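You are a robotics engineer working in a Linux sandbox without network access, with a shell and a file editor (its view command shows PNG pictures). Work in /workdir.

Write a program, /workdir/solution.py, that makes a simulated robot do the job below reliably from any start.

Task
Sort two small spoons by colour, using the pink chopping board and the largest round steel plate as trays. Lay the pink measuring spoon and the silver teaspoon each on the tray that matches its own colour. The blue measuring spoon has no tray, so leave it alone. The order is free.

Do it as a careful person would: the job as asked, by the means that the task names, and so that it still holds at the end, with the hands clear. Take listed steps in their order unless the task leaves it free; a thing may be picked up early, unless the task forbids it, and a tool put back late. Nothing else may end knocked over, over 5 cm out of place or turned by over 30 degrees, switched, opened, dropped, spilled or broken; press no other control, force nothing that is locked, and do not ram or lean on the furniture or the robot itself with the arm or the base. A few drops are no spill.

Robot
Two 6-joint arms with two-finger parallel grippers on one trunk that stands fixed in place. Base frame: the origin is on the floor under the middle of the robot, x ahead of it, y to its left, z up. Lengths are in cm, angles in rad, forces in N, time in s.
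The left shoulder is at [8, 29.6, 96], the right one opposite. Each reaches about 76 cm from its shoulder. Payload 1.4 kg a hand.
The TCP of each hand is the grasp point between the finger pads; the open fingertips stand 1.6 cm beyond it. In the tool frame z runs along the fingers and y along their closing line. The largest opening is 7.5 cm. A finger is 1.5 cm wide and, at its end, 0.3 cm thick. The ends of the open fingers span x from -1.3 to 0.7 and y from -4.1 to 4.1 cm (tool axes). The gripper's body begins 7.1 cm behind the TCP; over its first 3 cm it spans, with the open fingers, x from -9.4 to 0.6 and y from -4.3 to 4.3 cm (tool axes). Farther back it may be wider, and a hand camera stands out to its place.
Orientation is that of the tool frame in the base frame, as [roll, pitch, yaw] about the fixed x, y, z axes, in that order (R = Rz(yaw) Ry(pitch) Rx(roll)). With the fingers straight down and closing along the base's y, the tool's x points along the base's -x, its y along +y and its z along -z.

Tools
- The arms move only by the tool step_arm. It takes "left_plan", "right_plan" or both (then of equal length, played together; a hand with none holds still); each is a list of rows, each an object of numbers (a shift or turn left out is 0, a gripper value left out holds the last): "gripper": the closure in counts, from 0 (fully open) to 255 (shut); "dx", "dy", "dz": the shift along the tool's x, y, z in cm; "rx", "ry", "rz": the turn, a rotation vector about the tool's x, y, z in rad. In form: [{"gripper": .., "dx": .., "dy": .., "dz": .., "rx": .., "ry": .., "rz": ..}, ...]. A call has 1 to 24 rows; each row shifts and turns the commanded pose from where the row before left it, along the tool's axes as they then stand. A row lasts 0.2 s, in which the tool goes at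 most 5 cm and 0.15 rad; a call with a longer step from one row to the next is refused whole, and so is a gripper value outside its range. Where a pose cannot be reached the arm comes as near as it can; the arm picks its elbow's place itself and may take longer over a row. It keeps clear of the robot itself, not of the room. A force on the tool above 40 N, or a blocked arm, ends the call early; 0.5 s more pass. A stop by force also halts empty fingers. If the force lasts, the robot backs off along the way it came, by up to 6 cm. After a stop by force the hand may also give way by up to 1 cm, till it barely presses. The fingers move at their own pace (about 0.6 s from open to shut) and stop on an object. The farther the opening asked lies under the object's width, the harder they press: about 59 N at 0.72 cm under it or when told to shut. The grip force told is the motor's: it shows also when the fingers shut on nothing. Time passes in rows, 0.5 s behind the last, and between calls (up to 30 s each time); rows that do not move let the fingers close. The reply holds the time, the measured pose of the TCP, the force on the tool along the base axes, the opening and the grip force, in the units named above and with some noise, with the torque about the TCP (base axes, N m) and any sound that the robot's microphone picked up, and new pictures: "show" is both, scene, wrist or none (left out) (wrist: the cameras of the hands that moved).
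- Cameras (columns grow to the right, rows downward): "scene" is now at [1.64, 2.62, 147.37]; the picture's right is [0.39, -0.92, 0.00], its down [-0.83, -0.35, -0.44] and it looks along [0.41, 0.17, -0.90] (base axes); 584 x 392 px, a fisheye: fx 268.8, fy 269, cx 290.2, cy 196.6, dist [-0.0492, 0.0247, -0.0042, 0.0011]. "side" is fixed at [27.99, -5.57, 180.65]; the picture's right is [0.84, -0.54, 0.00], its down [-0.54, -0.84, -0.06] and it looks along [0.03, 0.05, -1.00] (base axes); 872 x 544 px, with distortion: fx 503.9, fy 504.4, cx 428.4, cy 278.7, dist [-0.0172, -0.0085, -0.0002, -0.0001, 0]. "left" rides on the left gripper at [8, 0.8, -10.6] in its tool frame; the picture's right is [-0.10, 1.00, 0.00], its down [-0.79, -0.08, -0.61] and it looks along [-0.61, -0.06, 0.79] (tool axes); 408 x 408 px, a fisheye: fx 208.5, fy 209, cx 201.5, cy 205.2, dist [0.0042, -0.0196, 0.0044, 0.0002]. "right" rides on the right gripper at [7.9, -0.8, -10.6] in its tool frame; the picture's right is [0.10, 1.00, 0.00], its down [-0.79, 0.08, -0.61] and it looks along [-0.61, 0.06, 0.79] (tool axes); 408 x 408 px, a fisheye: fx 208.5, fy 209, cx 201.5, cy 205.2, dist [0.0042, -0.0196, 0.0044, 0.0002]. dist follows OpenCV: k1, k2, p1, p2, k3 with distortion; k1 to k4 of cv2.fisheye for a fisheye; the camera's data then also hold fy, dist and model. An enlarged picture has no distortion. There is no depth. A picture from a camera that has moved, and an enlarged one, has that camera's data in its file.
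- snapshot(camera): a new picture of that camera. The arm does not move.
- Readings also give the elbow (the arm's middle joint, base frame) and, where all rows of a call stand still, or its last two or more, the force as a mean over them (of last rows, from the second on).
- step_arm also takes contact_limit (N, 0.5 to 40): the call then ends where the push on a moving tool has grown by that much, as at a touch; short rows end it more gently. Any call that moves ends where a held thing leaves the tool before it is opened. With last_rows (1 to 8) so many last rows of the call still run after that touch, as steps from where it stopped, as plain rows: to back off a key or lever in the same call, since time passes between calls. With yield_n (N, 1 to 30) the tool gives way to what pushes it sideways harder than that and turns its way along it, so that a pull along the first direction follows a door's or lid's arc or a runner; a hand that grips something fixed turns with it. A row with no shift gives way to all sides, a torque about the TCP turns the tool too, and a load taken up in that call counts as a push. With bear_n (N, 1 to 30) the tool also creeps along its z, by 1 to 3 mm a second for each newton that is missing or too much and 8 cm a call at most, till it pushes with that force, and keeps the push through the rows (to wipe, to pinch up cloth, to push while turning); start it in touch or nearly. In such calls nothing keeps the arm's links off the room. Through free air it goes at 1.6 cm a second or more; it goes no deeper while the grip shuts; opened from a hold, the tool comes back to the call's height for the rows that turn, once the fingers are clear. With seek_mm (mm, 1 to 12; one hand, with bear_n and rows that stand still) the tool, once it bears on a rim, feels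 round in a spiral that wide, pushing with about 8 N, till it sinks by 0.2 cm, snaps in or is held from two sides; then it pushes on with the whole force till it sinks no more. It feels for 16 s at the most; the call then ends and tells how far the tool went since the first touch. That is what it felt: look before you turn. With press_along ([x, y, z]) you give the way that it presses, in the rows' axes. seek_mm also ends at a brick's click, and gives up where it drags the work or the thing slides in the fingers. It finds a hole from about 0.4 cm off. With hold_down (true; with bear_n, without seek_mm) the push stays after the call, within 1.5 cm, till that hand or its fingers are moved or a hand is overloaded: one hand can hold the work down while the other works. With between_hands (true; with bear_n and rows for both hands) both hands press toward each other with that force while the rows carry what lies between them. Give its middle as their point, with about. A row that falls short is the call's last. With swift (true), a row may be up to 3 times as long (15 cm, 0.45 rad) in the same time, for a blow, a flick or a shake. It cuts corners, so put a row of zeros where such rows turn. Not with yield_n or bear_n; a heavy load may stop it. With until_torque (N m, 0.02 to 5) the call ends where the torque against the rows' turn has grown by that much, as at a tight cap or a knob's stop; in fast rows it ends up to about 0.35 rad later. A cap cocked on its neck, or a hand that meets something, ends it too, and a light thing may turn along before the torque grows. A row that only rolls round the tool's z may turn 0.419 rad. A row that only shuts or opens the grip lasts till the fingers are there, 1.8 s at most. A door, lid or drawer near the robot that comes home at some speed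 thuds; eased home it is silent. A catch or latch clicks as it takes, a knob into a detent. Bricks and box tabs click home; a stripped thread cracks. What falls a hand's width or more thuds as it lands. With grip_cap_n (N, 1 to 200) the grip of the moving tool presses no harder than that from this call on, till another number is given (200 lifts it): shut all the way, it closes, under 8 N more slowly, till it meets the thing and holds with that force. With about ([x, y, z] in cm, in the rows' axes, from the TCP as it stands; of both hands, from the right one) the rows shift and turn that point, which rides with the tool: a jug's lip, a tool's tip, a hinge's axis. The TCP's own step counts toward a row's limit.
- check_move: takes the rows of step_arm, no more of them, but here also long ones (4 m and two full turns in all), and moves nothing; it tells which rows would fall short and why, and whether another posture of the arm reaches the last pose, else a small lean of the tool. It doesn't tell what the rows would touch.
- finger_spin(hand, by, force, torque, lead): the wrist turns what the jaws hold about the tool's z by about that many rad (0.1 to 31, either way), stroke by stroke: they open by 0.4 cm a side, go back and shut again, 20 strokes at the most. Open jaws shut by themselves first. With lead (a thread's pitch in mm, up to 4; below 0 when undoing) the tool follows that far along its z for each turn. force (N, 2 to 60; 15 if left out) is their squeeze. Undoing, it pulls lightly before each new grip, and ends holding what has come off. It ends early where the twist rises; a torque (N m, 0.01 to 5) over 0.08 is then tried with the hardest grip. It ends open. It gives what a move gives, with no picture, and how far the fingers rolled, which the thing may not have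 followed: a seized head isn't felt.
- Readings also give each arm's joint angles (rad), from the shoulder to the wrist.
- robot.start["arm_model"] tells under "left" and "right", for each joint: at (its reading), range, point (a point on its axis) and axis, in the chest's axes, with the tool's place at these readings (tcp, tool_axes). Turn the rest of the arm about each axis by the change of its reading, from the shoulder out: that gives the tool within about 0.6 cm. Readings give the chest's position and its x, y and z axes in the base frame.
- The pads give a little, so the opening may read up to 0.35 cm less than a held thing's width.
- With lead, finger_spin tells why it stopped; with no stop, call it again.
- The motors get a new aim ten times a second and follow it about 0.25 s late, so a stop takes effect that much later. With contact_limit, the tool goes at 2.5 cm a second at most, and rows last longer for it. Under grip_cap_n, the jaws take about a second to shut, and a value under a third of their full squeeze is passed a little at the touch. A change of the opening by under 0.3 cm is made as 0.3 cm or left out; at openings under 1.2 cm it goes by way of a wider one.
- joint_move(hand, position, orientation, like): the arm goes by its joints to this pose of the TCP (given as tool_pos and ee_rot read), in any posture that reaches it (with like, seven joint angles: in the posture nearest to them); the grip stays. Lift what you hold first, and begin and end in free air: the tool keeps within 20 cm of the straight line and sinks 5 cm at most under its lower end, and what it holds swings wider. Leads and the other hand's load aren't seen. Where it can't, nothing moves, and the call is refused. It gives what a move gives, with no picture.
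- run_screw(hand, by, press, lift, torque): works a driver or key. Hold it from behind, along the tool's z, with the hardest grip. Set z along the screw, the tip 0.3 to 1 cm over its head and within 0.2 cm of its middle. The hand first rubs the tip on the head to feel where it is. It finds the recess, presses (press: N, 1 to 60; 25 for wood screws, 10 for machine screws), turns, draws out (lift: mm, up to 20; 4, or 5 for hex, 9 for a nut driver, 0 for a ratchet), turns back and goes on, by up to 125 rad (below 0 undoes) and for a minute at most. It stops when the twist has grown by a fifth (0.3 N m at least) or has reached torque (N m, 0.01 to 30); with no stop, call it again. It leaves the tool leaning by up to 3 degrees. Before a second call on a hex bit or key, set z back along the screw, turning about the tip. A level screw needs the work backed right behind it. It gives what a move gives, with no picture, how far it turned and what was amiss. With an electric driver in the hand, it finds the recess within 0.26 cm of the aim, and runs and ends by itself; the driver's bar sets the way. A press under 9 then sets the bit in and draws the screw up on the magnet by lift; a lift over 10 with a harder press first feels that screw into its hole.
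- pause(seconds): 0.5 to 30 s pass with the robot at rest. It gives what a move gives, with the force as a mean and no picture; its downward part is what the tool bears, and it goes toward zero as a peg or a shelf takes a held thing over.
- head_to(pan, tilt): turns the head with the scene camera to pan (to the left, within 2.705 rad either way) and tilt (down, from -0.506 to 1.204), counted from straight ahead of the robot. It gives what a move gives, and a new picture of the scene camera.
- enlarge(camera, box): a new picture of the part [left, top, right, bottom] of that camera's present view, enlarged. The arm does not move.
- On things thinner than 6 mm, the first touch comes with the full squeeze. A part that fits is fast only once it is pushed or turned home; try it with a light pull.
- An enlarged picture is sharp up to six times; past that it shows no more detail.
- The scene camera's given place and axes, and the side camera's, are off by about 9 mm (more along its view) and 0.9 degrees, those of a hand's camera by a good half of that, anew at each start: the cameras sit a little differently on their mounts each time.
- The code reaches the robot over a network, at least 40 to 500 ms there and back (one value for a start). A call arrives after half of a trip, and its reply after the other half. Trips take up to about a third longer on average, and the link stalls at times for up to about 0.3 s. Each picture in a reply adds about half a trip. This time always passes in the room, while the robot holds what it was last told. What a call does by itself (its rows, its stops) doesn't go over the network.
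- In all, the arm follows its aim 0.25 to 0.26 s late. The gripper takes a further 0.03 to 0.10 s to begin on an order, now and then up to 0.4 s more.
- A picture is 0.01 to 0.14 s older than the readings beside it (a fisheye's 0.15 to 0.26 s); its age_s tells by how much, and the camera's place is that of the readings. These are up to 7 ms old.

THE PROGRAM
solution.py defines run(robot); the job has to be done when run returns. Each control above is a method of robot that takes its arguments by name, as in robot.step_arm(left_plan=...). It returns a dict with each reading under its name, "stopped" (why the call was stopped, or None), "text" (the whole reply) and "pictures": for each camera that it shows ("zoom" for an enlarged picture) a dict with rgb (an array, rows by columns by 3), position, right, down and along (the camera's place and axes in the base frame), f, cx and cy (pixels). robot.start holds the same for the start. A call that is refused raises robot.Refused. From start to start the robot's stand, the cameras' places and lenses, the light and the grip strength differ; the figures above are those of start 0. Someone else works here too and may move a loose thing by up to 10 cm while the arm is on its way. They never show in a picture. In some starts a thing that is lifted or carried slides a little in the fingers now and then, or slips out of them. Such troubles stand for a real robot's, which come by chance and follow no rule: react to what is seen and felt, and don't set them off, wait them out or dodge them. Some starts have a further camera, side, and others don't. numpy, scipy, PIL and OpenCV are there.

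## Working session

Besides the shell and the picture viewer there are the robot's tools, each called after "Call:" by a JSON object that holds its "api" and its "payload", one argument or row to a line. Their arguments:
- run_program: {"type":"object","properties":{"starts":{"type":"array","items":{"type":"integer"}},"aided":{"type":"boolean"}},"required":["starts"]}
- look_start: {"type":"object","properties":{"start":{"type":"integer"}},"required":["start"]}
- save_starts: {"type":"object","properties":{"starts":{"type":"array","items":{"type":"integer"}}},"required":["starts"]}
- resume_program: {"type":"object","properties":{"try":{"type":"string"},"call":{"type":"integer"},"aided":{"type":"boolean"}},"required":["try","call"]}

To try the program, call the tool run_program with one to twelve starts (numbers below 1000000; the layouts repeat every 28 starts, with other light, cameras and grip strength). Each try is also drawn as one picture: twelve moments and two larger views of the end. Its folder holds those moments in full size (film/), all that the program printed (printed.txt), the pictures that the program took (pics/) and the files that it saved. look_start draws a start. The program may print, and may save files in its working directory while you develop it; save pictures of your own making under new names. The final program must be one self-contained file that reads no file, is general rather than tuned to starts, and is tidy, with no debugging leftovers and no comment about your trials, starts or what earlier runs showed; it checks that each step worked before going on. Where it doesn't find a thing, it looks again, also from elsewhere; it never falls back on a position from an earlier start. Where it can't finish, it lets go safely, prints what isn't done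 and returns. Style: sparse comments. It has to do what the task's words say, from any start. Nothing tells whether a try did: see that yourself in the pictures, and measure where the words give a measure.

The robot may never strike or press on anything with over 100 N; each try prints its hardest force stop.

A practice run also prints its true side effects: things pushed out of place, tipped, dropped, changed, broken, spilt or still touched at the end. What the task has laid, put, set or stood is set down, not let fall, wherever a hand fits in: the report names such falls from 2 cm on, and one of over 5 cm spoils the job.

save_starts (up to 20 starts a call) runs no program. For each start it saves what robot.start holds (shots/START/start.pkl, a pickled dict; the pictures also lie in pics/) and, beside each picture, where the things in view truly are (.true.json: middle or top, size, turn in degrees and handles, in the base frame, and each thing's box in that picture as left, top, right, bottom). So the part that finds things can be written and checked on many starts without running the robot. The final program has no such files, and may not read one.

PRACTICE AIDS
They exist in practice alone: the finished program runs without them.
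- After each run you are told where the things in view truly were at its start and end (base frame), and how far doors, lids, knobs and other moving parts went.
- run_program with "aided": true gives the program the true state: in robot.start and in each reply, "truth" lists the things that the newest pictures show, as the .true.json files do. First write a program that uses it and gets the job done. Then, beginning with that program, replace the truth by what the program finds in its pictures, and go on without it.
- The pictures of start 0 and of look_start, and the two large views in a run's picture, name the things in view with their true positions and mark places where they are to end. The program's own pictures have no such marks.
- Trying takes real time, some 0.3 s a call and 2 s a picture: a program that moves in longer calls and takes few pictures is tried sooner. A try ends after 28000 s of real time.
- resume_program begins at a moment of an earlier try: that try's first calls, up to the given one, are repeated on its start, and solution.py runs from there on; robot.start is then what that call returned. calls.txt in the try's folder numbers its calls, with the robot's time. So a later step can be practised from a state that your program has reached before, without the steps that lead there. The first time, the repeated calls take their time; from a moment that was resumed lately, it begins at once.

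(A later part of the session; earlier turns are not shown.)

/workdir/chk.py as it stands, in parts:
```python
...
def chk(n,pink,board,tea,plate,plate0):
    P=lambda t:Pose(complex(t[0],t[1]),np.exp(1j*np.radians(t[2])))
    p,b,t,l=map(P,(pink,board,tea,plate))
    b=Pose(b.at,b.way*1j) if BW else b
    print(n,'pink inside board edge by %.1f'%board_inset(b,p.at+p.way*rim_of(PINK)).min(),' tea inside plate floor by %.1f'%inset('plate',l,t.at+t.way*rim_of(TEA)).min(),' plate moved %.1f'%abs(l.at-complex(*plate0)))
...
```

```bash
cd /workdir && sed -n 420,965p solution.py
```

```text
def mount_error(picture, arm):
    """The shift of the camera, in tool axes, that fits the fingertips' place and size as seen against the board."""
    column, row = np.round(picture.project(arm.tip)).astype(int)
    red = picture.rgb[row - 42:row + 50, column - 78:column + 78, 0]
    dark = 1 - ramp(red / np.percentile(red, 65), 0.45, 0.8)
    sight, fits = arm.tip - picture.position, []
    for nearer in np.arange(-0.26, 0.27, 0.01):
        pattern = finger_mask(picture, arm, nearer * sight)[row - 12:row + 20, column - 48:column + 48]
        _, score, _, place = cv2.minMaxLoc(cv2.matchTemplate(dark, pattern.astype(np.float32), cv2.TM_CCOEFF_NORMED))
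        aside = (30 - np.array(place)) / picture.focal * (1 - nearer) * np.linalg.norm(sight)
        fits.append((score, nearer * sight + aside @ picture.axes[:2]))
    score, shift = max(fits, key=lambda fit: fit[0])
    return arm.frame.T @ shift if score > 0.65 else None


# The arm

class Arm:
    """Moves the fingertips; `aim` is their commanded pose, `tip` and `frame` the measured one."""

    def __init__(self, robot, hand):
        self.robot, self.hand = robot, hand
        model = robot.start["arm_model"][hand]
        chest, origin = np.array(robot.start["chest axes"]), np.array(robot.start["chest position"])
        joints = [i for i, (low, high) in enumerate(model["range"]) if high > low]
        self.home = np.array(model["at"])[joints]
        self.limits = np.array(model["range"])[joints].T + [[0.06], [-0.06]]
        self.limits[0, 2] = LEAST_BEND
        self.pivots = np.array(model["point"])[joints] @ chest + origin
        self.axes = np.array(model["axis"])[joints] @ chest
        self.home_frame = (np.array(model["tool_axes"]) @ chest).T
        self.home_tip = np.array(model["tcp"]) @ chest + origin + self.home_frame @ TIP
        self.read(robot.start)
        self.aim = self.tip, self.frame

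    def read(self, reply):
        self.reply = reply
        self.tcp = np.array(reply[self.hand + "_tool_pos"])
        self.frame = Rotation.from_euler("xyz", reply[self.hand + "_ee_rot"]).as_matrix()
        self.tip = self.tcp + self.frame @ TIP
        self.gap = reply[self.hand + "_finger_gap"]

    def bend(self, tip, frame):
        """The elbow's angle at a pose, or 0 if it is out of reach."""
        angles = self.home
        for _ in range(30):
            rotation, shift, axes, pivots = np.eye(3), np.zeros(3), [], []
            for axis, pivot, angle in zip(self.axes, self.pivots, angles - self.home):
                axes.append(rotation @ axis)
                pivots.append(rotation @ pivot + shift)
                rotation = rotation @ turn(axis * angle)
                shift = pivots[-1] - rotation @ pivot
            place = rotation @ self.home_tip + shift
            error = np.r_[tip - place, 10 * cv2.Rodrigues(frame @ (rotation @ self.home_frame).T)[0].ravel()]
            if np.linalg.norm(error) < 0.1:
                return angles[2]
            jacobian = np.c_[np.cross(axes, place - np.array(pivots)), 10 * np.array(axes)].T
            step = np.linalg.solve(jacobian.T @ jacobian + 0.5 * np.eye(len(angles)), jacobian.T @ error)
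            angles = np.clip(angles + step / max(1, 2 * np.abs(step).max()), *self.limits)
        return 0.0

    def outward(self, at):
        offset = at - flat(self.pivots[0])
        return offset / abs(offset)

    def spin_to(self, frame):
        """The turn from the aim to a frame, by the way round that keeps the wrist within its range."""
        spin = turn_of(self.aim[1].T @ frame)
        size = np.linalg.norm(spin)
        if size > 2 and (heading(self.aim[1] @ turn(spin / 2)) / self.outward(flat(self.tip))).real < 0:
            return spin * (1 - 2 * np.pi / size)
        return spin

    def play(self, rows, **options):
        for first in range(0, len(rows), 24):
            self.read(self.robot.step_arm(**{self.hand + "_plan": rows[first:first + 24]}, **options))
            if self.reply["stopped"] or "out of reach" in self.reply["text"]:
                self.aim = self.tip, self.frame
                return False
        return True

    def move(self, tip, frame=None, step=3.0):
        """A straight line, `step` cm a row; tells whether it ran to its end."""
        start, last_frame = self.aim
        frame = last_frame if frame is None else frame
        spin = self.spin_to(frame)
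        count = int(max(np.linalg.norm(tip - start) / step, np.linalg.norm(spin) / 0.1)) + 1
        rows = []
        for _ in range(count):
            shift = last_frame.T @ (tip - start) / count + TIP - turn(spin / count) @ TIP
            rows.append(dict(zip(("dx", "dy", "dz", "rx", "ry", "rz"), map(float, np.r_[shift, spin / count]))))
            last_frame = last_frame @ turn(spin / count)
        self.aim = tip, frame
        return self.play(rows)

    def shift(self, by, step=3.0):
        return self.move(self.aim[0] + by, step=step)

    def rise(self, z):
        for _ in range(3):
            if self.tip[2] > z - 0.4 or not self.shift((z - self.tip[2]) * UP, 1.0):
                break
        return self.tip[2] > z - 1.0

    def touch_down(self, floor):
        """Sinks in small steps till the fingertips stop following, then takes the pressure off."""
        stalls = 0
        while self.aim[0][2] > floor - 5 and self.tip[2] > floor - 2.2:
            before = self.tip[2]
            if not self.shift(-0.4 * UP, 0.3):
                return False
            stalls = stalls + 1 if before - self.tip[2] < 0.1 else 0
            if stalls >= (2 if self.tip[2] < floor + 1 else 3 if self.tip[2] < floor + 1.8 else 5):
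                contact = self.tip[2]
                eased = self.shift(0.4 * stalls * UP, 0.5)
                return eased and (self.tip[2] < contact + 0.2 or self.shift((contact - self.tip[2] - 0.2) * UP, 0.3))
        return False

    def open_to(self, gap):
        if abs(gap - self.gap) > 0.3:
            self.play([{"gripper": int(255 * (1 - min(gap / 7.5, 1)))}, {}, {}])

    def shut(self):
        return self.play([{"gripper": 255}] + [{}] * 6, grip_cap_n=GRIP_FORCE)

    def park(self):
        side = 1 if self.hand == "left" else -1
        if self.tip[2] < 97 and self.bend(point(flat(self.tip), 98), self.aim[1]):
            self.move(point(flat(self.tip), 98))
        return self.move(np.array([24.0, 44.0 * side, 98.0]), hand_frame(np.exp(0.3j * side), 0.25), 4.0)


# The job

class Job:
    def __init__(self, robot):
        self.robot = robot
        self.arm = Arm(robot, "left")
        self.trays, self.spoons = {}, {}
        self.counter = self.hue = None
        self.mount, self.tilt = np.zeros(3), np.zeros(3)
        self.hold = None

    def surface(self, at):
        if board_inset(self.trays["board"], at) > 0:
            return "board"
        return "plate" if abs(at - self.trays["plate"].at) < PLATE_RADIUS else "counter"

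    def floor(self, at):
        return self.counter + FLOOR[self.surface(at)]

    def is_level(self, at):
        return max(inset(tray, pose, at) for tray, pose in self.trays.items()) > 2

    def is_placed(self, shape):
        """Whether a spoon lies wholly on its tray and clear of the other."""
        rim = self.spoons[shape].at + self.spoons[shape].way * rim_of(shape)
        return (inset(shape.tray, self.trays[shape.tray], rim).min() > 0
                and np.abs(rim[:, None] - self.others(shape)).min() > 0.8)

    def prior(self, shape, at):
        """Other cutlery lies about, so places far from the trays and from the last sighting count less."""
        distance = -np.max([inset(tray, pose, at) for tray, pose in self.trays.items()], 0)
        if shape in self.spoons:
            distance = np.minimum(distance, np.abs(at - self.spoons[shape].at) - 8)
        return -0.18 * np.maximum(distance - 2, 0)

    # Looking

    def head_picture(self):
        """An enlarged picture of both trays, the height of the counter in it and the trays' poses."""
        for pan, tilt in ((0.1, 1.0), (0.5, 0.9), (-0.4, 0.9), (0.1, 0.7), (0.1, 1.2)):
            wide = Picture(self.robot.head_to(pan=pan, tilt=tilt)["pictures"]["scene"])
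            found = find_whole_board(wide)
            plate = found and find_plate(wide, found[0].at, 45, found[1] - FLOOR["board"])
            if not plate:
                continue
            middle = (found[0].at + plate.at) / 2
            ring = middle + (abs(plate.at - middle) + 21) * np.exp(2j * np.pi * np.arange(24) / 24)
            pixels = wide.project(point(ring, found[1]))
            box = np.clip([pixels.min(0), pixels.max(0)], 0, wide.clear.shape[::-1]).ravel()
            picture = Picture(self.robot.enlarge(camera="scene", box=[int(v) for v in box])["pictures"]["zoom"])
            found = find_whole_board(picture)
            plate = found and find_plate(picture, plate.at, 14, found[1] - FLOOR["board"])
            if plate:
                return picture, found[1] - FLOOR["board"], {"board": found[0], "plate": plate}
        raise Trouble("the board and the plate were not both found")

    def survey(self):
        """Tells, for each spoon that the head camera sees, whether it lies on its tray."""
        picture, counter, self.trays = self.head_picture()
        if self.hue is None:
            self.counter = counter
        middle, seen = np.mean([tray.at for tray in self.trays.values()]), []
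        for shape in SPOONS:
            spoon, score = find_spoon(picture, shape, board_hue(picture), middle, 30, ALL_WAYS,
                                      lambda at: counter + FLOOR[self.surface(at)], lambda at: self.prior(shape, at))
            if score > FOUND:
                self.spoons[shape] = spoon
                seen.append(shape)
        return {shape: self.is_placed(shape) for shape in seen}

    def hand_picture(self):
        self.arm.play([{}, {}], show="wrist")
        picture = Picture(self.arm.reply["pictures"][self.arm.hand])
        picture.position += self.arm.frame @ self.mount
        picture.clear[cv2.dilate(finger_mask(picture, self.arm), np.ones((5, 5), np.uint8)) > 0] = 0
        picture.tilt(self.arm.tip, self.tilt)
        return picture

    def calibrate(self):
        """Learns the hand camera's mounting from the fingertips, and the hand's tilt and height from the board."""
        self.arm.open_to(WIDE)
        for aside in (3, -4, 0, 7, -7):
            board, top = self.trays["board"], self.counter + FLOOR["board"]
            way = board.way * np.sign((board.way / self.arm.outward(board.at)).real)
            self.travel(board.at - way * (11 + 1j * aside), top + 9, way, LEANS[0])
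            mount = mount_error(self.hand_picture(), self.arm)
            if mount is not None:
                self.mount += mount
            picture = self.hand_picture()
            self.see_tray(picture, "board")
            fit = fit_board(picture, board_rays(picture), self.trays["board"], top, self.arm.tip, [6, 0.2, 0.2])
            if fit:
                self.trays["board"], self.counter = fit[0], fit[1] - FLOOR["board"]
                self.tilt += fit[2]
                if mount is not None:
                    self.hue = board_hue(picture)
                    return
        raise Trouble("the hand camera could not be calibrated on the board")

    def see_tray(self, picture, tray):
        if tray == "board":
            pose = find_board(picture, self.trays[tray], self.counter + FLOOR[tray])
        else:
            pose = find_plate(picture, self.trays[tray].at, 13, self.counter)
        if pose:
            self.trays[tray] = pose
        return bool(pose)

    def see_trays(self, picture, near):
        for tray in self.trays:
            if inset(tray, self.trays[tray], near) > -7:
                self.see_tray(picture, tray)

    def track(self, picture, shape, reach):
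        expected = self.spoons[shape]
        ways = expected.way * np.exp(1j * np.radians(np.arange(-16, 17, 4)))
        spoon, score = find_spoon(picture, shape, self.hue, expected.at, reach, ways, self.floor,
                                  lambda at: -0.08 * np.maximum(np.abs(at - expected.at) - 2.5, 0))
        if score > TRACKED:
            self.spoons[shape] = spoon
        return score > TRACKED

    def search(self, shape):
        """Looks for a spoon with the hand camera: where it last was, then over both trays."""
        board, plate = self.trays["board"], self.trays["plate"]
        places = [self.spoons[shape].at] if shape in self.spoons else []
        self.arm.open_to(7.0)
        for at in places + [plate.at, (plate.at + board.at) / 2, board.at - 8j * board.way, board.at + 8j * board.way]:
            for swing in (0, -0.7):
                way = self.arm.outward(at) * np.exp(1j * swing)
                self.travel(at - 3 * way, self.counter + 9, way, LEANS[0])
                picture = self.hand_picture()
                self.see_trays(picture, at)
                spoon, score = find_spoon(picture, shape, self.hue, at, 9, ALL_WAYS, self.floor,
                                          lambda at: self.prior(shape, at))
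                if score > FOUND:
                    self.spoons[shape] = spoon
                    return True
        return False

    # Moving

    def frame(self, way, lean):
        return turn(-self.tilt) @ hand_frame(way, lean)

    def choose(self, options):
        """The cheapest (cost, at, way, lean, ...) in reach; a stretched arm moves unsteadily and costs extra."""
        best, least = None, np.inf
        for cost, at, way, lean, *rest in sorted(options, key=lambda option: option[0])[:1500]:
            if cost >= least:
                break
            bend = min(self.arm.bend(point(at, self.counter + z), self.frame(way, lean)) for z in (4.5, -1))
            cost += 15 * max(EASY_BEND - bend, 0)
            if bend and cost < least:
                best, least = (at, way, lean, *rest), cost
        return best

    def travel(self, at, z, way, lean):
        """Takes the empty hand to a place above the things, leaning farther or stopping short where it must."""
        if abs(at - flat(self.arm.tip)) > 1.5:
            self.arm.rise(self.counter + CARRY_HEIGHT)
        for short in np.arange(0, 12, 1.5):
            tip = point(at - short * self.arm.outward(at), z)
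            for more in np.radians([0, 3, 6, 9]):
                if self.arm.bend(tip, self.frame(way, lean + more)):
                    if not self.arm.move(tip, self.frame(way, lean + more)):
                        raise Trouble("the arm was stopped on its way")
                    return
        raise Trouble("a place is out of reach")

    def others(self, shape):
        """The outline of the other spoon."""
        return np.concatenate([[np.inf]] + [spoon.at + spoon.way * rim_of(other)
                                            for other, spoon in self.spoons.items() if other is not shape])

    def grasp_cost(self, shape, at, way, opening):
        """Rates what the fingers sweep as they shut; on the plate's wall they would push the plate along."""
        sweep = at + way * (np.array([[-0.6], [0.5], [1.6]]) + 1j * np.linspace(-1, 1, 9) * (opening / 2 + 0.4)).ravel()
        radius = np.abs(sweep - self.trays["plate"].at)
        if np.any((radius > PLATE_FLOOR_RADIUS + 0.9) & (radius < PLATE_RADIUS + 0.3)):
            return np.inf
        room = np.maximum(PLATE_FLOOR_RADIUS - radius, radius - PLATE_RADIUS - 0.3).min()
        on_edge = np.mean(np.abs(board_inset(self.trays["board"], sweep)) < 0.5)
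        on_other = np.mean(np.abs(sweep[:, None] - self.others(shape)).min(1) < 0.6)
        return 4 * max(1.2 - room, 0) + 40 * max(-room, 0) + 4 * on_edge + 25 * on_other + 1.5 * (opening < WIDE)

    def plan_grasp(self, shape):
        """A place on the handle, and the hand's direction, lean and opening."""
        spoon, options = self.spoons[shape], []
        for along, way, opening in product(np.arange(-6, 2.1, 0.5), (spoon.way, -spoon.way), (WIDE, NARROW)):
            at = spoon.at + along * spoon.way - 0.4 * way
            swing = np.angle(self.arm.outward(at) / way)
            if abs(swing) > 1.9:
                continue
            for askew in (0, -0.25, 0.25, -0.5, 0.5):
                hand = way * np.exp(1j * askew)
                cost = (self.grasp_cost(shape, at, hand, opening) + abs(along + 0.5) + 10 * abs(askew) + abs(swing)
                        + abs(hand - heading(self.arm.frame)) / 2)
                options += [(cost + 12 * (lean - LEANS[0]), at, hand, lean, opening) for lean in LEANS]
        grasp = self.choose(options)
        if not grasp:
            raise Trouble(f"the fingers cannot get at the {shape.name}")
        return grasp

    def approach(self, shape):
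        """Comes down over the handle in stages, planning anew wherever the spoon is not as last seen."""
        low, views = False, [(3, 7.5), (-1, 5.5), (6, 5.5)]
        for _ in range(10):
            expected = self.spoons[shape]
            at, way, lean, opening = self.plan_grasp(shape)
            cost = self.grasp_cost(shape, at, way, opening)
            back, height = (0, 3) if low else views[0]
            self.arm.open_to(opening)
            self.travel(at - back * way, self.floor(at) + height, way, lean)
            picture = self.hand_picture()
            self.see_trays(picture, at)
            if not self.track(picture, shape, 9):
                low, views = False, views[1:]
                if not views:
                    break
                continue
            spoon, grip = self.spoons[shape], (at - expected.at) / expected.way
            if (low and abs(spoon.at - expected.at) < 2 and abs(spoon.way - expected.way) < 0.15
                    and self.grasp_cost(shape, spoon.at + grip * spoon.way, way, opening) < cost + 6):
                return at, way, lean, grip
            low = abs(spoon.at - expected.at) < 4
        raise Trouble(f"the {shape.name} is not where it was seen")

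    def pick(self, shape):
        """Closes in on the handle by sight, feels for the surface and grips."""
        def miss():
            return (flat(arm.tip) - self.spoons[shape].at - grip * self.spoons[shape].way) / way

        def look():
            if not self.track(self.hand_picture(), shape, 3):
                raise Trouble(f"the {shape.name} is not seen between the fingers")

        arm = self.arm
        at, way, lean, grip = self.approach(shape)
        for _ in range(4):
            error = miss()
            if abs(error.real) < 1.2 and abs(error.imag) < 0.4:
                break
            if not arm.shift(point(-way * (0.7 * error.real * (abs(error.real) > 1.2) + 1j * error.imag), 0), 0.6):
                raise Trouble("the arm was stopped on its way")
            look()
        if not arm.touch_down(self.floor(at)):
            raise Trouble("no surface was felt under the fingers")
        if abs(arm.tip[2] - self.floor(at)) < 1.5 and self.is_level(at):
            self.counter += arm.tip[2] - self.floor(at)
        look()
        if abs(miss().real) > 2.5 or abs(miss().imag) > 1:
            raise Trouble(f"the fingers missed the {shape.name}")
        arm.shut()
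        if not EMPTY_GAP < arm.gap < shape.widest_grip:
            self.let_go()
            raise Trouble(f"the fingers did not shut on the handle of the {shape.name}")
        spoon = self.spoons[shape]
        held = Pose(((spoon.at - flat(arm.tip)) / way).real, np.sign((spoon.way / way).real))
        self.hold = Hold(shape, held, flat(arm.tip), way, lean)

    def plan_spot(self):
        """A place for the fingertips and the hand's direction that lay the held spoon on a free part of its tray."""
        shape, held, _, way, lean = self.hold
        tray = self.trays[shape.tray]
        steps = np.arange(-12, 12.1, 1.0)
        middles = tray.at + (steps + 1j * steps[:, None]).ravel()
        options = []
        for swing in np.radians([0, -15, 15, -30, 30, -50, 50, -75, 75]):
            new_way = way * np.exp(1j * swing)
            rim = middles[:, None] + new_way * held.way * rim_of(shape)[::3]
            margin = inset(shape.tray, tray, rim).min(1)
            room = np.abs(rim[..., None] - self.others(shape)[::3]).min((1, 2))
            cost = (0.3 * np.abs(middles - tray.at) + 3 * np.maximum(3 - margin, 0) + 2 * abs(swing)
                    + np.maximum(6 - room, 0) + 20 * (room < 1.5))
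            options += [(cost[i], middles[i] - new_way * held.at, new_way, lean) for i in np.flatnonzero(margin > 0.5)]
        spot = self.choose(options)
        if not spot:
            raise Trouble(f"no free place on the {shape.tray} is in reach")
        return spot[:2]

    def held_pose(self):
        way = heading(self.arm.frame)
        return Pose(flat(self.arm.tip) + way * self.hold.pose.at, way * self.hold.pose.way)

    def let_go(self):
        if self.hold:
            self.spoons[self.hold.shape], self.hold = self.held_pose(), None
        self.arm.open_to(self.arm.gap + 1.0)
        self.arm.open_to(max(self.arm.gap, NARROW))
        self.arm.rise(self.counter + CARRY_HEIGHT)

    def check_hold(self, moved=True):
        if not moved:
            self.arm.play([{}] * 3)
        if self.arm.gap < EMPTY_GAP:
            name = self.hold.shape.name
            self.let_go()
            raise Trouble(f"the {name} slipped out of the fingers")
        if not moved:
            raise Trouble("a move with a spoon in hand did not end as planned")

    def crossing(self, start, end):
        """Waypoints that take a spoon end first over the plate's rim; sideways it could fall in behind the rim."""
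        arm, plate, z = self.arm, self.trays["plate"], self.counter + CARRY_HEIGHT
        path = np.linspace(start, end, 40)
        path = path[np.abs(np.abs(path - plate.at) - PLATE_RADIUS) < 5]
        if len(path) == 0 or abs(path[-1] - path[0]) < 3:
            return []
        across = (path.mean() - plate.at) / abs(path.mean() - plate.at)
        ways = [(abs(askew), sign * across * np.exp(1j * askew)) for sign in (1, -1) for askew in np.arange(-4, 5) / 5]
        for _, way in sorted(ways, key=lambda item: 4 * item[0] ** 2 + abs(np.angle(item[1] / arm.outward(start)))):
            if all(arm.bend(point(at, z), self.frame(way, self.hold.lean)) for at in path[[0, -1]]):
                return [(path[0], way), (path[-1], way)]
        return []

    def carry(self, end, end_way):
        """Carries the spoon just high enough to clear the plate's rim."""
        arm, z = self.arm, self.counter + CARRY_HEIGHT
        self.check_hold(arm.rise(z))
        for at, way in self.crossing(flat(arm.aim[0]), end) + [(end, end_way)]:
            start, frame = flat(arm.aim[0]), arm.aim[1]
            spin = arm.spin_to(self.frame(way, self.hold.lean))
            count = int(max(abs(at - start) / 4, np.linalg.norm(spin) / 0.4)) + 1
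            for part in np.arange(1, count + 1) / count:
                sag = z - arm.tip[2]
                height = arm.aim[0][2] + np.clip(0.7 * sag, -0.6, 0.8) * (abs(sag) > 0.3)
                self.check_hold(arm.move(point(start + part * (at - start), height), frame @ turn(part * spin), 1.5))

    def place(self):
        """Sets the held spoon down; the tray is checked by sight before lowering and before letting go."""
        tray = self.hold.shape.tray
        at, way = self.plan_spot()
        lowered = False
        for _ in range(8):
            if lowered:
                self.check_hold(self.arm.touch_down(self.floor(at)))
            else:
                self.carry(at, way)
            picture, expected = self.hand_picture(), self.trays[tray]
            self.check_hold()
            if not self.see_tray(picture, tray) and not lowered:
                raise Trouble(f"the {tray} is not where it was seen")
            if abs(self.trays[tray].at - expected.at) > 2:
                at, way = self.plan_spot()
                lowered = False
            elif lowered:
                return self.let_go()
            else:
                lowered = True
        raise Trouble(f"the {tray} did not stay in place")

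    def withdraw(self):
        """Puts a spoon that is still held back where it was taken from, and takes the hand away."""
        arm = self.arm
        if self.hold and abs(flat(arm.tip) - self.hold.taken_at) > 2:
            try:
                self.carry(self.hold.taken_at, self.hold.way)
            except Trouble as trouble:
                print(f"Stopping short: {trouble}.")
        if self.hold:
            arm.touch_down(self.floor(flat(arm.tip)))
            self.let_go()
        if self.counter is not None and arm.tip[2] < self.counter + 8:
            arm.rise(self.counter + CARRY_HEIGHT)
            arm.shift(point(-3 * arm.outward(flat(arm.tip)), 6))
        arm.park()

    def inspect(self, tries):
        """Tells, for each spoon that either camera finds, whether it lies on its tray."""
        placed = self.survey()
        if self.hue is None and not all(placed.get(shape) for shape in SPOONS):
            self.calibrate()
        for shape in SPOONS:
            if shape not in placed and tries[shape] <= TRIES:
                if self.search(shape):
                    placed[shape] = self.is_placed(shape)
                else:
                    tries[shape] += 3
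        return placed

    def sort(self):
        """Returns the spoons that are not seen on their trays at the end."""
        Arm(self.robot, "right").park()
        left, tries, last = list(SPOONS), dict.fromkeys(SPOONS, 0), SPOONS[0]
        for _ in range(2 * TRIES + 2):
            try:
                self.withdraw()
                placed = self.inspect(tries)
                left = [shape for shape in SPOONS if not placed.get(shape)]
                if all(tries[shape] >= TRIES for shape in left):
                    break
                ready = [shape for shape in left if shape in placed and tries[shape] < TRIES]
                if ready:
                    # Where the spoons touch, the one handled last lies on top.
                    last = last if last in ready else ready[0]
                    tries[last] += 1
                    self.pick(last)
                    self.place()
            except (Trouble, self.robot.Refused) as trouble:
                print(f"Looking again: {trouble}.")
        try:
            self.withdraw()
        except (Trouble, self.robot.Refused) as trouble:
            print(f"Not done: the hand is not clear, as {trouble}.")
        return left


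def run(robot):
    left = Job(robot).sort()
    for shape in left:
        print(f"Not done: the {shape.name} is not seen on the {shape.tray}.")
    if not left:
        print("Done: both spoons lie on their trays.")
```

Call:
{"api": "run_program", "payload": {
  "starts": [600001,611112,622223,633334,644445,655556,666667,677778,688889,699990,711101,722212]
}}

```text
start 600001: the program ran to its end; ended at 180 s after 126 calls; force stops 0; side effects: none; picture: runs/026_start600001/film.png
truly, at the start (base frame, cm): measuring spoon middle [40.6, -2.9, 77.2], turned -45.0 degrees; chopping board middle [59.4, 16.3, 76.6], turned -45.0 degrees; teaspoon middle [57.3, 14.1, 77.9], turned -45.0 degrees; large steel plate middle [35.4, -2.8, 77.2], turned -45.0 degrees; measuring spoon middle [50.7, -22.5, 76.6], turned -45.0 degrees; small spoon middle [61.3, -19.3, 82.3], turned -134.0 degrees; long spoon middle [63.2, -21.9, 88.0], turned -151.0 degrees; small spoon middle [64.1, -16.1, 81.4], turned 45.0 degrees; long spoon middle [65.0, -22.3, 86.1], turned -116.0 degrees; long spoon middle [66.5, -17.4, 88.0], turned 73.0 degrees; long spoon middle [65.4, -24.0, 88.0], turned -163.0 degrees; cutlery caddy middle [66.6, -21.4, 83.4], turned -45.0 degrees; long spoon middle [67.4, -25.3, 87.0], turned -118.0 degrees; drink stirrer middle [69.5, -19.8, 89.8], turned 56.0 degrees; drink stirrer middle [69.2, -27.1, 88.4], turned -136.0 degrees; long spoon middle [70.2, -21.9, 87.4], turned 16.0 degrees
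truly, at the end (base frame, cm): measuring spoon middle [56.3, 16.1, 78.1], turned -45.0 degrees; chopping board middle [59.4, 16.3, 76.6], turned -45.0 degrees; teaspoon middle [33.9, -3.0, 77.1], turned -60.0 degrees; large steel plate middle [36.0, -3.1, 77.2], turned -47.0 degrees; measuring spoon middle [50.7, -22.5, 76.6], turned -45.0 degrees; long spoon middle [63.2, -21.9, 88.0], turned -151.0 degrees
truly, parts that move: mixer rotor turns from 0 (shut) to 360 (open) degrees: 0 at the start, 0 to 0 on the way, 0 at the end
Done: both spoons lie on their trays.

start 611112: the program ran to its end; ended at 380 s after 241 calls; force stops 0; side effects: none; picture: runs/026_start611112/film.png
truly, at the start (base frame, cm): measuring spoon middle [44.2, 0.7, 77.2], turned -45.0 degrees; chopping board middle [62.9, 19.8, 76.6], turned -45.0 degrees; teaspoon middle [60.8, 17.7, 77.9], turned -45.0 degrees; large steel plate middle [38.9, 0.7, 77.2], turned -45.0 degrees; measuring spoon middle [54.3, -18.9, 76.6], turned -45.0 degrees; small spoon middle [64.9, -15.7, 82.3], turned -134.0 degrees; long spoon middle [66.7, -18.4, 88.0], turned -151.0 degrees; long spoon middle [68.5, -18.7, 86.1], turned -116.0 degrees; small spoon middle [67.7, -12.5, 81.4], turned 45.0 degrees; long spoon middle [68.9, -20.4, 88.0], turned -163.0 degrees; long spoon middle [70.0, -13.9, 88.0], turned 73.0 degrees; long spoon middle [71.0, -21.8, 87.0], turned -118.0 degrees; cutlery caddy middle [70.1, -17.8, 83.4], turned -45.0 degrees; drink stirrer middle [73.1, -16.3, 89.8], turned 56.0 degrees; drink stirrer middle [72.7, -23.6, 88.4], turned -136.0 degrees; long spoon middle [72.7, -24.3, 88.0], turned -97.0 degrees
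truly, at the end (base frame, cm): measuring spoon middle [57.2, 15.8, 78.0], turned -32.0 degrees; chopping board middle [63.0, 19.8, 76.6], turned -45.0 degrees; teaspoon middle [41.9, 3.1, 77.1], turned -32.0 degrees; large steel plate middle [39.2, 0.4, 77.2], turned -46.0 degrees
truly, parts that move: mixer safety pin slides from 0 (shut) to 4 (open) mm: -0 at the start, -0 to -0 on the way, -0 at the end; mixer drive coupling turns from 0 (shut) to 360 (open) degrees: 0 at the start, 0 to 0 on the way, 0 at the end; mixer rotor turns from 0 (shut) to 360 (open) degrees: 0 at the start, 0 to 0 on the way, 0 at the end
Done: both spoons lie on their trays.

start 622223: the program ran to its end; ended at 256 s after 163 calls; force stops 0; side effects: none; picture: runs/026_start622223/film.png
truly, at the start (base frame, cm): measuring spoon middle [44.2, 0.7, 77.2], turned -45.0 degrees; chopping board middle [62.9, 19.8, 76.6], turned -45.0 degrees; teaspoon middle [60.8, 17.7, 77.9], turned -45.0 degrees; large steel plate middle [38.9, 0.7, 77.2], turned -45.0 degrees; measuring spoon middle [54.3, -18.9, 76.6], turned -45.0 degrees; long spoon middle [66.7, -18.4, 88.0], turned -151.0 degrees
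truly, at the end (base frame, cm): measuring spoon middle [58.5, 18.4, 78.1], turned -42.0 degrees; chopping board middle [62.9, 19.8, 76.6], turned -45.0 degrees; teaspoon middle [37.4, -1.6, 77.1], turned -55.0 degrees; large steel plate middle [38.5, 0.4, 77.2], turned -45.0 degrees; measuring spoon middle [54.3, -18.9, 76.6], turned -45.0 degrees
truly, parts that move: mixer safety pin slides from 0 (shut) to 4 (open) mm: -0 at the start, -0 to -0 on the way, -0 at the end; mixer drive coupling turns from 0 (shut) to 360 (open) degrees: 0 at the start, 0 to 0 on the way, 0 at the end
Looking again: the pink measuring spoon slipped out of the fingers.
Done: both spoons lie on their trays.

start 633334: the program ran to its end; ended at 167 s after 124 calls; force stops 0; side effects: none; picture: runs/026_start633334/film.png
truly, at the start (base frame, cm): measuring spoon middle [40.6, -2.9, 77.2], turned -45.0 degrees; chopping board middle [59.4, 16.3, 76.6], turned -45.0 degrees; teaspoon middle [57.3, 14.2, 77.9], turned -45.0 degrees; large steel plate middle [35.4, -2.8, 77.2], turned -45.0 degrees; measuring spoon middle [50.7, -22.4, 76.6], turned -45.0 degrees; long spoon middle [63.2, -21.9, 88.0], turned -151.0 degrees; long spoon middle [65.4, -23.9, 88.0], turned -163.0 degrees; long spoon middle [65.0, -22.2, 86.1], turned -116.0 degrees; long spoon middle [67.4, -25.3, 87.0], turned -118.0 degrees; small spoon middle [61.3, -19.3, 82.3], turned -134.0 degrees; drink stirrer middle [69.2, -27.1, 88.4], turned -136.0 degrees; long spoon middle [69.2, -27.8, 88.0], turned -97.0 degrees
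truly, at the end (base frame, cm): measuring spoon middle [58.8, 16.5, 78.1], turned -43.0 degrees; chopping board middle [59.4, 16.3, 76.6], turned -45.0 degrees; teaspoon middle [35.1, -3.8, 77.1], turned -61.0 degrees; large steel plate middle [35.0, -3.0, 77.2], turned -44.0 degrees; measuring spoon middle [50.7, -22.4, 76.6], turned -45.0 degrees; long spoon middle [63.2, -21.9, 88.0], turned -151.0 degrees
truly, parts that move: mixer safety pin slides from 0 (shut) to 4 (open) mm: -0 at the start, -0 to -0 on the way, -0 at the end; mixer drive coupling turns from 0 (shut) to 360 (open) degrees: 0 at the start, 0 to 0 on the way, 0 at the end
Done: both spoons lie on their trays.

start 644445: the program ran to its end; ended at 175 s after 124 calls; force stops 0; side effects: none; picture: runs/026_start644445/film.png
truly, at the start (base frame, cm): measuring spoon middle [40.6, -2.9, 77.2], turned -45.0 degrees; chopping board middle [59.4, 16.3, 76.6], turned -45.0 degrees; teaspoon middle [57.3, 14.2, 77.9], turned -45.0 degrees; large steel plate middle [35.4, -2.8, 77.2], turned -45.0 degrees; measuring spoon middle [50.7, -22.4, 76.6], turned -45.0 degrees; long spoon middle [63.2, -21.9, 88.0], turned -151.0 degrees; long spoon middle [65.4, -23.9, 88.0], turned -163.0 degrees; long spoon middle [65.0, -22.2, 86.1], turned -116.0 degrees; small spoon middle [61.3, -19.3, 82.3], turned -134.0 degrees; long spoon middle [67.4, -25.3, 87.0], turned -118.0 degrees; drink stirrer middle [69.2, -27.1, 88.4], turned -136.0 degrees; long spoon middle [69.2, -27.8, 88.0], turned -97.0 degrees
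truly, at the end (base frame, cm): measuring spoon middle [59.0, 17.4, 78.1], turned -43.0 degrees; chopping board middle [59.4, 16.3, 76.6], turned -45.0 degrees; teaspoon middle [34.1, -2.6, 77.1], turned -63.0 degrees; large steel plate middle [35.1, -2.9, 77.2], turned -43.0 degrees; measuring spoon middle [50.7, -22.4, 76.6], turned -45.0 degrees; long spoon middle [63.2, -21.9, 88.0], turned -151.0 degrees
Done: both spoons lie on their trays.

start 655556: the program ran to its end; ended at 290 s after 200 calls; force stops 0; side effects: none; picture: runs/026_start655556/film.png
truly, at the start (base frame, cm): measuring spoon middle [40.6, -2.9, 77.2], turned -45.0 degrees; chopping board middle [59.4, 16.3, 76.6], turned -45.0 degrees; teaspoon middle [57.3, 14.2, 77.9], turned -45.0 degrees; large steel plate middle [35.4, -2.8, 77.2], turned -45.0 degrees; measuring spoon middle [50.7, -22.4, 76.6], turned -45.0 degrees; small spoon middle [61.3, -19.3, 82.3], turned -134.0 degrees; long spoon middle [63.2, -21.9, 88.0], turned -151.0 degrees; small spoon middle [64.1, -16.0, 81.4], turned 45.0 degrees; long spoon middle [66.5, -17.4, 88.0], turned 73.0 degrees; long spoon middle [65.0, -22.2, 86.1], turned -116.0 degrees; long spoon middle [65.4, -23.9, 88.0], turned -163.0 degrees; cutlery caddy middle [66.6, -21.3, 83.4], turned -45.0 degrees; drink stirrer middle [69.5, -19.8, 89.8], turned 56.0 degrees; long spoon middle [67.4, -25.3, 87.0], turned -118.0 degrees; drink stirrer middle [69.2, -27.1, 88.4], turned -136.0 degrees; long spoon middle [70.3, -21.9, 87.4], turned 16.0 degrees
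truly, at the end (base frame, cm): measuring spoon middle [58.0, 18.3, 78.1], turned 35.0 degrees; chopping board middle [59.4, 16.3, 76.6], turned -45.0 degrees; teaspoon middle [33.9, -4.6, 77.1], turned -58.0 degrees; large steel plate middle [35.4, -3.1, 77.2], turned -45.0 degrees; measuring spoon middle [50.7, -22.4, 76.6], turned -45.0 degrees
Looking again: the pink measuring spoon slipped out of the fingers.
Looking again: the pink measuring spoon slipped out of the fingers.
Done: both spoons lie on their trays.

start 666667: the program ran to its end; ended at 209 s after 124 calls; force stops 0; side effects: none; picture: runs/026_start666667/film.png
truly, at the start (base frame, cm): measuring spoon middle [40.6, -2.9, 77.2], turned -45.0 degrees; chopping board middle [59.4, 16.3, 76.6], turned -45.0 degrees; teaspoon middle [57.3, 14.2, 77.9], turned -45.0 degrees; large steel plate middle [35.4, -2.8, 77.2], turned -45.0 degrees; measuring spoon middle [50.7, -22.4, 76.6], turned -45.0 degrees; small spoon middle [61.3, -19.3, 82.3], turned -134.0 degrees; long spoon middle [63.2, -21.9, 88.0], turned -151.0 degrees; small spoon middle [64.1, -16.0, 81.4], turned 45.0 degrees; long spoon middle [66.5, -17.4, 88.0], turned 73.0 degrees; long spoon middle [65.0, -22.2, 86.1], turned -116.0 degrees; long spoon middle [65.4, -23.9, 88.0], turned -163.0 degrees; cutlery caddy middle [66.6, -21.3, 83.4], turned -45.0 degrees; drink stirrer middle [69.5, -19.8, 89.8], turned 56.0 degrees; long spoon middle [67.4, -25.3, 87.0], turned -118.0 degrees; drink stirrer middle [69.2, -27.1, 88.4], turned -136.0 degrees; long spoon middle [70.3, -21.9, 87.4], turned 16.0 degrees
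truly, at the end (base frame, cm): measuring spoon middle [58.1, 16.0, 78.1], turned -42.0 degrees; chopping board middle [59.4, 16.3, 76.6], turned -45.0 degrees; teaspoon middle [33.3, -4.1, 77.1], turned -60.0 degrees; large steel plate middle [35.4, -3.1, 77.2], turned -44.0 degrees; measuring spoon middle [50.7, -22.4, 76.6], turned -45.0 degrees
truly, parts that move: mixer safety pin slides from 0 (shut) to 4 (open) mm: -0 at the start, -0 to -0 on the way, -0 at the end
Done: both spoons lie on their trays.

start 677778: the program ran to its end; ended at 317 s after 217 calls; force stops 0; side effects: none; picture: runs/026_start677778/film.png
truly, at the start (base frame, cm): measuring spoon middle [44.2, 0.7, 77.2], turned -45.0 degrees; chopping board middle [62.9, 19.8, 76.6], turned -45.0 degrees; teaspoon middle [60.8, 17.7, 77.9], turned -45.0 degrees; large steel plate middle [38.9, 0.7, 77.2], turned -45.0 degrees; measuring spoon middle [54.3, -18.9, 76.6], turned -45.0 degrees
truly, at the end (base frame, cm): measuring spoon middle [60.7, 17.4, 78.1], turned -43.0 degrees; chopping board middle [62.9, 19.8, 76.6], turned -45.0 degrees; teaspoon middle [37.4, -1.2, 77.1], turned -35.0 degrees; large steel plate middle [39.5, -0.4, 77.2], turned -47.0 degrees
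truly, parts that move: mixer drive coupling turns from 0 (shut) to 360 (open) degrees: 0 at the start, 0 to 0 on the way, 0 at the end; mixer rotor turns from 0 (shut) to 360 (open) degrees: 0 at the start, 0 to 0 on the way, 0 at the end
Looking again: the teaspoon slipped out of the fingers.
Looking again: the teaspoon slipped out of the fingers.
Looking again: the teaspoon slipped out of the fingers.
Done: both spoons lie on their trays.

start 688889: the program ran to its end; ended at 172 s after 127 calls; force stops 0; side effects: none; picture: runs/026_start688889/film.png
truly, at the start (base frame, cm): measuring spoon middle [40.6, -2.9, 77.2], turned -45.0 degrees; chopping board middle [59.4, 16.3, 76.6], turned -45.0 degrees; teaspoon middle [57.3, 14.1, 77.9], turned -45.0 degrees; large steel plate middle [35.4, -2.8, 77.2], turned -45.0 degrees; measuring spoon middle [50.7, -22.5, 76.6], turned -45.0 degrees; long spoon middle [63.2, -21.9, 88.0], turned -151.0 degrees; small spoon middle [61.3, -19.3, 82.3], turned -134.0 degrees; long spoon middle [65.0, -22.3, 86.1], turned -116.0 degrees; long spoon middle [65.4, -24.0, 88.0], turned -163.0 degrees; small spoon middle [64.1, -16.1, 81.4], turned 45.0 degrees; long spoon middle [66.5, -17.4, 88.0], turned 73.0 degrees; long spoon middle [67.4, -25.3, 87.0], turned -118.0 degrees; cutlery caddy middle [66.6, -21.4, 83.4], turned -45.0 degrees; drink stirrer middle [69.5, -19.8, 89.8], turned 56.0 degrees; drink stirrer middle [69.2, -27.1, 88.4], turned -136.0 degrees; long spoon middle [69.2, -27.8, 88.0], turned -97.0 degrees
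truly, at the end (base frame, cm): measuring spoon middle [55.8, 11.8, 78.1], turned -46.0 degrees; chopping board middle [59.4, 16.3, 76.6], turned -45.0 degrees; teaspoon middle [34.1, -5.3, 77.1], turned -62.0 degrees; large steel plate middle [36.1, -3.1, 77.2], turned -46.0 degrees; measuring spoon middle [50.7, -22.5, 76.6], turned -45.0 degrees; long spoon middle [63.2, -21.9, 88.0], turned -151.0 degrees
Done: both spoons lie on their trays.

start 699990: the program ran to its end; ended at 172 s after 128 calls; force stops 0; side effects: none; picture: runs/026_start699990/film.png
truly, at the start (base frame, cm): measuring spoon middle [40.6, -2.9, 77.2], turned -45.0 degrees; chopping board middle [59.4, 16.3, 76.6], turned -45.0 degrees; teaspoon middle [57.3, 14.2, 77.9], turned -45.0 degrees; large steel plate middle [35.4, -2.8, 77.2], turned -45.0 degrees; measuring spoon middle [50.7, -22.4, 76.6], turned -45.0 degrees; long spoon middle [63.2, -21.9, 88.0], turned -151.0 degrees; long spoon middle [65.4, -23.9, 88.0], turned -163.0 degrees; long spoon middle [65.0, -22.2, 86.1], turned -116.0 degrees; long spoon middle [67.4, -25.3, 87.0], turned -118.0 degrees; small spoon middle [61.3, -19.3, 82.3], turned -134.0 degrees; drink stirrer middle [69.2, -27.1, 88.4], turned -136.0 degrees; long spoon middle [69.2, -27.8, 88.0], turned -97.0 degrees
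truly, at the end (base frame, cm): measuring spoon middle [57.5, 17.5, 78.1], turned -45.0 degrees; chopping board middle [59.4, 16.3, 76.6], turned -45.0 degrees; teaspoon middle [33.3, -4.4, 77.1], turned -60.0 degrees; large steel plate middle [34.8, -3.3, 77.2], turned -45.0 degrees; measuring spoon middle [50.7, -22.4, 76.6], turned -45.0 degrees
Done: both spoons lie on their trays.

start 711101: the program ran to its end; ended at 219 s after 159 calls; force stops 0; side effects: none; picture: runs/026_start711101/film.png
truly, at the start (base frame, cm): measuring spoon middle [40.6, -2.9, 77.2], turned -45.0 degrees; chopping board middle [59.4, 16.3, 76.6], turned -45.0 degrees; teaspoon middle [57.3, 14.1, 77.9], turned -45.0 degrees; large steel plate middle [35.4, -2.8, 77.2], turned -45.0 degrees; measuring spoon middle [50.7, -22.5, 76.6], turned -45.0 degrees; small spoon middle [61.3, -19.3, 82.3], turned -134.0 degrees; long spoon middle [63.2, -21.9, 88.0], turned -151.0 degrees; small spoon middle [64.1, -16.1, 81.4], turned 45.0 degrees; long spoon middle [66.5, -17.4, 88.0], turned 73.0 degrees; long spoon middle [65.0, -22.3, 86.1], turned -116.0 degrees; long spoon middle [65.4, -24.0, 88.0], turned -163.0 degrees; cutlery caddy middle [66.6, -21.4, 83.4], turned -45.0 degrees; drink stirrer middle [69.5, -19.8, 89.8], turned 56.0 degrees; long spoon middle [67.4, -25.3, 87.0], turned -118.0 degrees; drink stirrer middle [69.2, -27.1, 88.4], turned -136.0 degrees; long spoon middle [70.2, -21.9, 87.4], turned 16.0 degrees
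truly, at the end (base frame, cm): measuring spoon middle [57.2, 14.7, 78.1], turned -44.0 degrees; chopping board middle [59.4, 16.3, 76.6], turned -45.0 degrees; teaspoon middle [33.7, -3.3, 77.1], turned -61.0 degrees; large steel plate middle [35.3, -2.9, 77.2], turned -43.0 degrees; measuring spoon middle [50.7, -22.5, 76.6], turned -45.0 degrees
truly, parts that move: mixer safety pin slides from 0 (shut) to 4 (open) mm: -0 at the start, -0 to -0 on the way, -0 at the end; mixer drive coupling turns from 0 (shut) to 360 (open) degrees: 0 at the start, 0 to 0 on the way, 0 at the end
Looking again: the teaspoon slipped out of the fingers.
Done: both spoons lie on their trays.

start 722212: the program ran to its end; ended at 231 s after 152 calls; force stops 0; side effects: none; picture: runs/026_start722212/film.png
truly, at the start (base frame, cm): measuring spoon middle [40.6, -2.9, 77.2], turned -45.0 degrees; chopping board middle [59.4, 16.3, 76.6], turned -45.0 degrees; teaspoon middle [57.3, 14.1, 77.9], turned -45.0 degrees; large steel plate middle [35.4, -2.8, 77.2], turned -45.0 degrees; measuring spoon middle [50.7, -22.5, 76.6], turned -45.0 degrees; small spoon middle [61.3, -19.3, 82.3], turned -134.0 degrees; long spoon middle [63.2, -21.9, 88.0], turned -151.0 degrees; small spoon middle [64.1, -16.1, 81.4], turned 45.0 degrees; long spoon middle [66.5, -17.4, 88.0], turned 73.0 degrees; long spoon middle [65.0, -22.3, 86.1], turned -116.0 degrees; long spoon middle [65.4, -24.0, 88.0], turned -163.0 degrees; cutlery caddy middle [66.6, -21.4, 83.4], turned -45.0 degrees; drink stirrer middle [69.5, -19.8, 89.8], turned 56.0 degrees; long spoon middle [67.4, -25.3, 87.0], turned -118.0 degrees; long spoon middle [70.2, -21.9, 87.4], turned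 16.0 degrees; drink stirrer middle [69.2, -27.1, 88.4], turned -136.0 degrees
truly, at the end (base frame, cm): measuring spoon middle [58.3, 16.1, 78.1], turned -18.0 degrees; chopping board middle [59.4, 16.3, 76.6], turned -45.0 degrees; teaspoon middle [34.6, -3.4, 77.1], turned -60.0 degrees; large steel plate middle [35.3, -3.0, 77.2], turned -44.0 degrees; measuring spoon middle [50.7, -22.5, 76.6], turned -45.0 degrees
truly, parts that move: mixer safety pin slides from 0 (shut) to 4 (open) mm: -0 at the start, -0 to -0 on the way, -0 at the end; mixer drive coupling turns from 0 (shut) to 360 (open) degrees: 0 at the start, 0 to 0 on the way, 0 at the end
Looking again: the pink measuring spoon slipped out of the fingers.
Done: both spoons lie on their trays.
```

```bash
cd /workdir && cat > chk26.py <<'E'
from chk import *
B,C=(59.4,16.3,-45),(62.9,19.8,-45);b,c=(35.4,-2.8),(38.9,.7)
for r in [(600001,(56.3,16.1,-45),B,(33.9,-3,-60),(36,-3.1,0),b),
(611112,(57.2,15.8,-32),C,(41.9,3.1,-32),(39.2,.4,0),c),
(622223,(58.5,18.4,-42),C,(37.4,-1.6,-55),(38.5,.4,0),c),
(633334,(58.8,16.5,-43),B,(35.1,-3.8,-61),(35,-3,0),b),
(644445,(59,17.4,-43),B,(34.1,-2.6,-63),(35.1,-2.9,0),b),
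(655556,(58,18.3,35),B,(33.9,-4.6,-58),(35.4,-3.1,0),b),
(666667,(58.1,16,-42),B,(33.3,-4.1,-60),(35.4,-3.1,0),b),
(677778,(60.7,17.4,-43),C,(37.4,-1.2,-35),(39.5,-.4,0),c),
(688889,(55.8,11.8,-46),B,(34.1,-5.3,-62),(36.1,-3.1,0),b),
(699990,(57.5,17.5,-45),B,(33.3,-4.4,-60),(34.8,-3.3,0),b),
(711101,(57.2,14.7,-44),B,(33.7,-3.3,-61),(35.3,-2.9,0),b),
(722212,(58.3,16.1,-18),B,(34.6,-3.4,-60),(35.3,-3,0),b)]:chk(*r)
E
python chk26.py; ls runs/026_start611112 runs/026_start611112/pics | head -80; cat runs/026_start611112/printed.txt; cat mont.py; cut -c1-170 runs/026_start611112/calls.txt | head -20
```

```text
600001 pink inside board edge by 2.5  tea inside plate floor by 2.3  plate moved 0.7
611112 pink inside board edge by 3.4  tea inside plate floor by 1.6  plate moved 0.4
622223 pink inside board edge by 2.4  tea inside plate floor by 2.1  plate moved 0.5
633334 pink inside board edge by 4.0  tea inside plate floor by 2.7  plate moved 0.4
644445 pink inside board edge by 3.5  tea inside plate floor by 2.9  plate moved 0.3
655556 pink inside board edge by 6.8  tea inside plate floor by 2.6  plate moved 0.3
666667 pink inside board edge by 3.8  tea inside plate floor by 3.0  plate moved 0.3
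677778 pink inside board edge by 4.1  tea inside plate floor by 2.1  plate moved 1.3
688889 pink inside board edge by 3.6  tea inside plate floor by 1.9  plate moved 0.8
699990 pink inside board edge by 2.4  tea inside plate floor by 2.9  plate moved 0.8
711101 pink inside board edge by 4.1  tea inside plate floor by 3.0  plate moved 0.1
722212 pink inside board edge by 4.3  tea inside plate floor by 3.4  plate moved 0.2
runs/026_start611112:
calls.txt
film
film.png
pics
printed.txt
solution.py

runs/026_start611112/pics:
000_left.json
000_left.png
000_right.json
000_right.png
000_scene.json
000_scene.png
000_side.json
000_side.png
005_scene.json
005_scene.png
006_zoom.json
006_zoom.png
010_left.json
010_left.png
011_left.json
011_left.png
014_left.json
014_left.png
017_left.json
017_left.png
019_left.json
019_left.png
022_left.json
022_left.png
038_left.json
038_left.png
059_left.json
059_left.png
064_left.json
064_left.png
087_left.json
087_left.png
097_scene.json
097_scene.png
098_zoom.json
098_zoom.png
102_left.json
102_left.png
104_left.json
104_left.png
119_left.json
119_left.png
127_left.json
127_left.png
147_left.json
147_left.png
156_scene.json
156_scene.png
157_zoom.json
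157_zoom.png
161_left.json
161_left.png
163_left.json
163_left.png
165_left.json
165_left.png
167_left.json
167_left.png
182_left.json
182_left.png
187_left.json
187_left.png
208_left.json
208_left.png
217_scene.json
217_scene.png
218_zoom.json
218_zoom.png
221_left.json
221_left.png
223_left.json
Done: both spoons lie on their trays.
import pickle,sys,cv2,numpy as np
def mont(ims,cols,path):
    h=max(i.shape[0] for i in ims);w=max(i.shape[1] for i in ims)
    rows=(len(ims)+cols-1)//cols
    M=np.zeros((rows*h,cols*w,3),np.uint8)
    for k,i in enumerate(ims):
        M[k//cols*h:k//cols*h+i.shape[0],k%cols*w:k%cols*w+i.shape[1]]=i
    cv2.imwrite(path,M[...,::-1])
if __name__=='__main__':
    for a in range(0,36,9):
        ims=[]
        for s in range(a,a+9):
            st=pickle.load(open(f'shots/{s}/start.pkl','rb'))
            im=st['pictures']['scene']['rgb'].copy()
            cv2.putText(im,str(s),(5,25),0,0.8,(0,255,0),2)
            ims.append(im)
        mont(ims,3,f'v/scene{a}.png')
1 1.1 s step_arm
2 3.7 s step_arm
3 5.7 s step_arm
4 7.2 s head_to
5 8.1 s enlarge
6 15.7 s step_arm
7 19.1 s step_arm
8 20.3 s step_arm
9 21.6 s step_arm
10 23.8 s step_arm
11 25.0 s step_arm
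12 27.1 s step_arm
13 28.4 s step_arm
14 31.5 s step_arm
15 32.6 s step_arm
16 35.4 s step_arm
17 36.6 s step_arm
18 38.2 s step_arm
19 39.5 s step_arm
20 40.8 s step_arm
```

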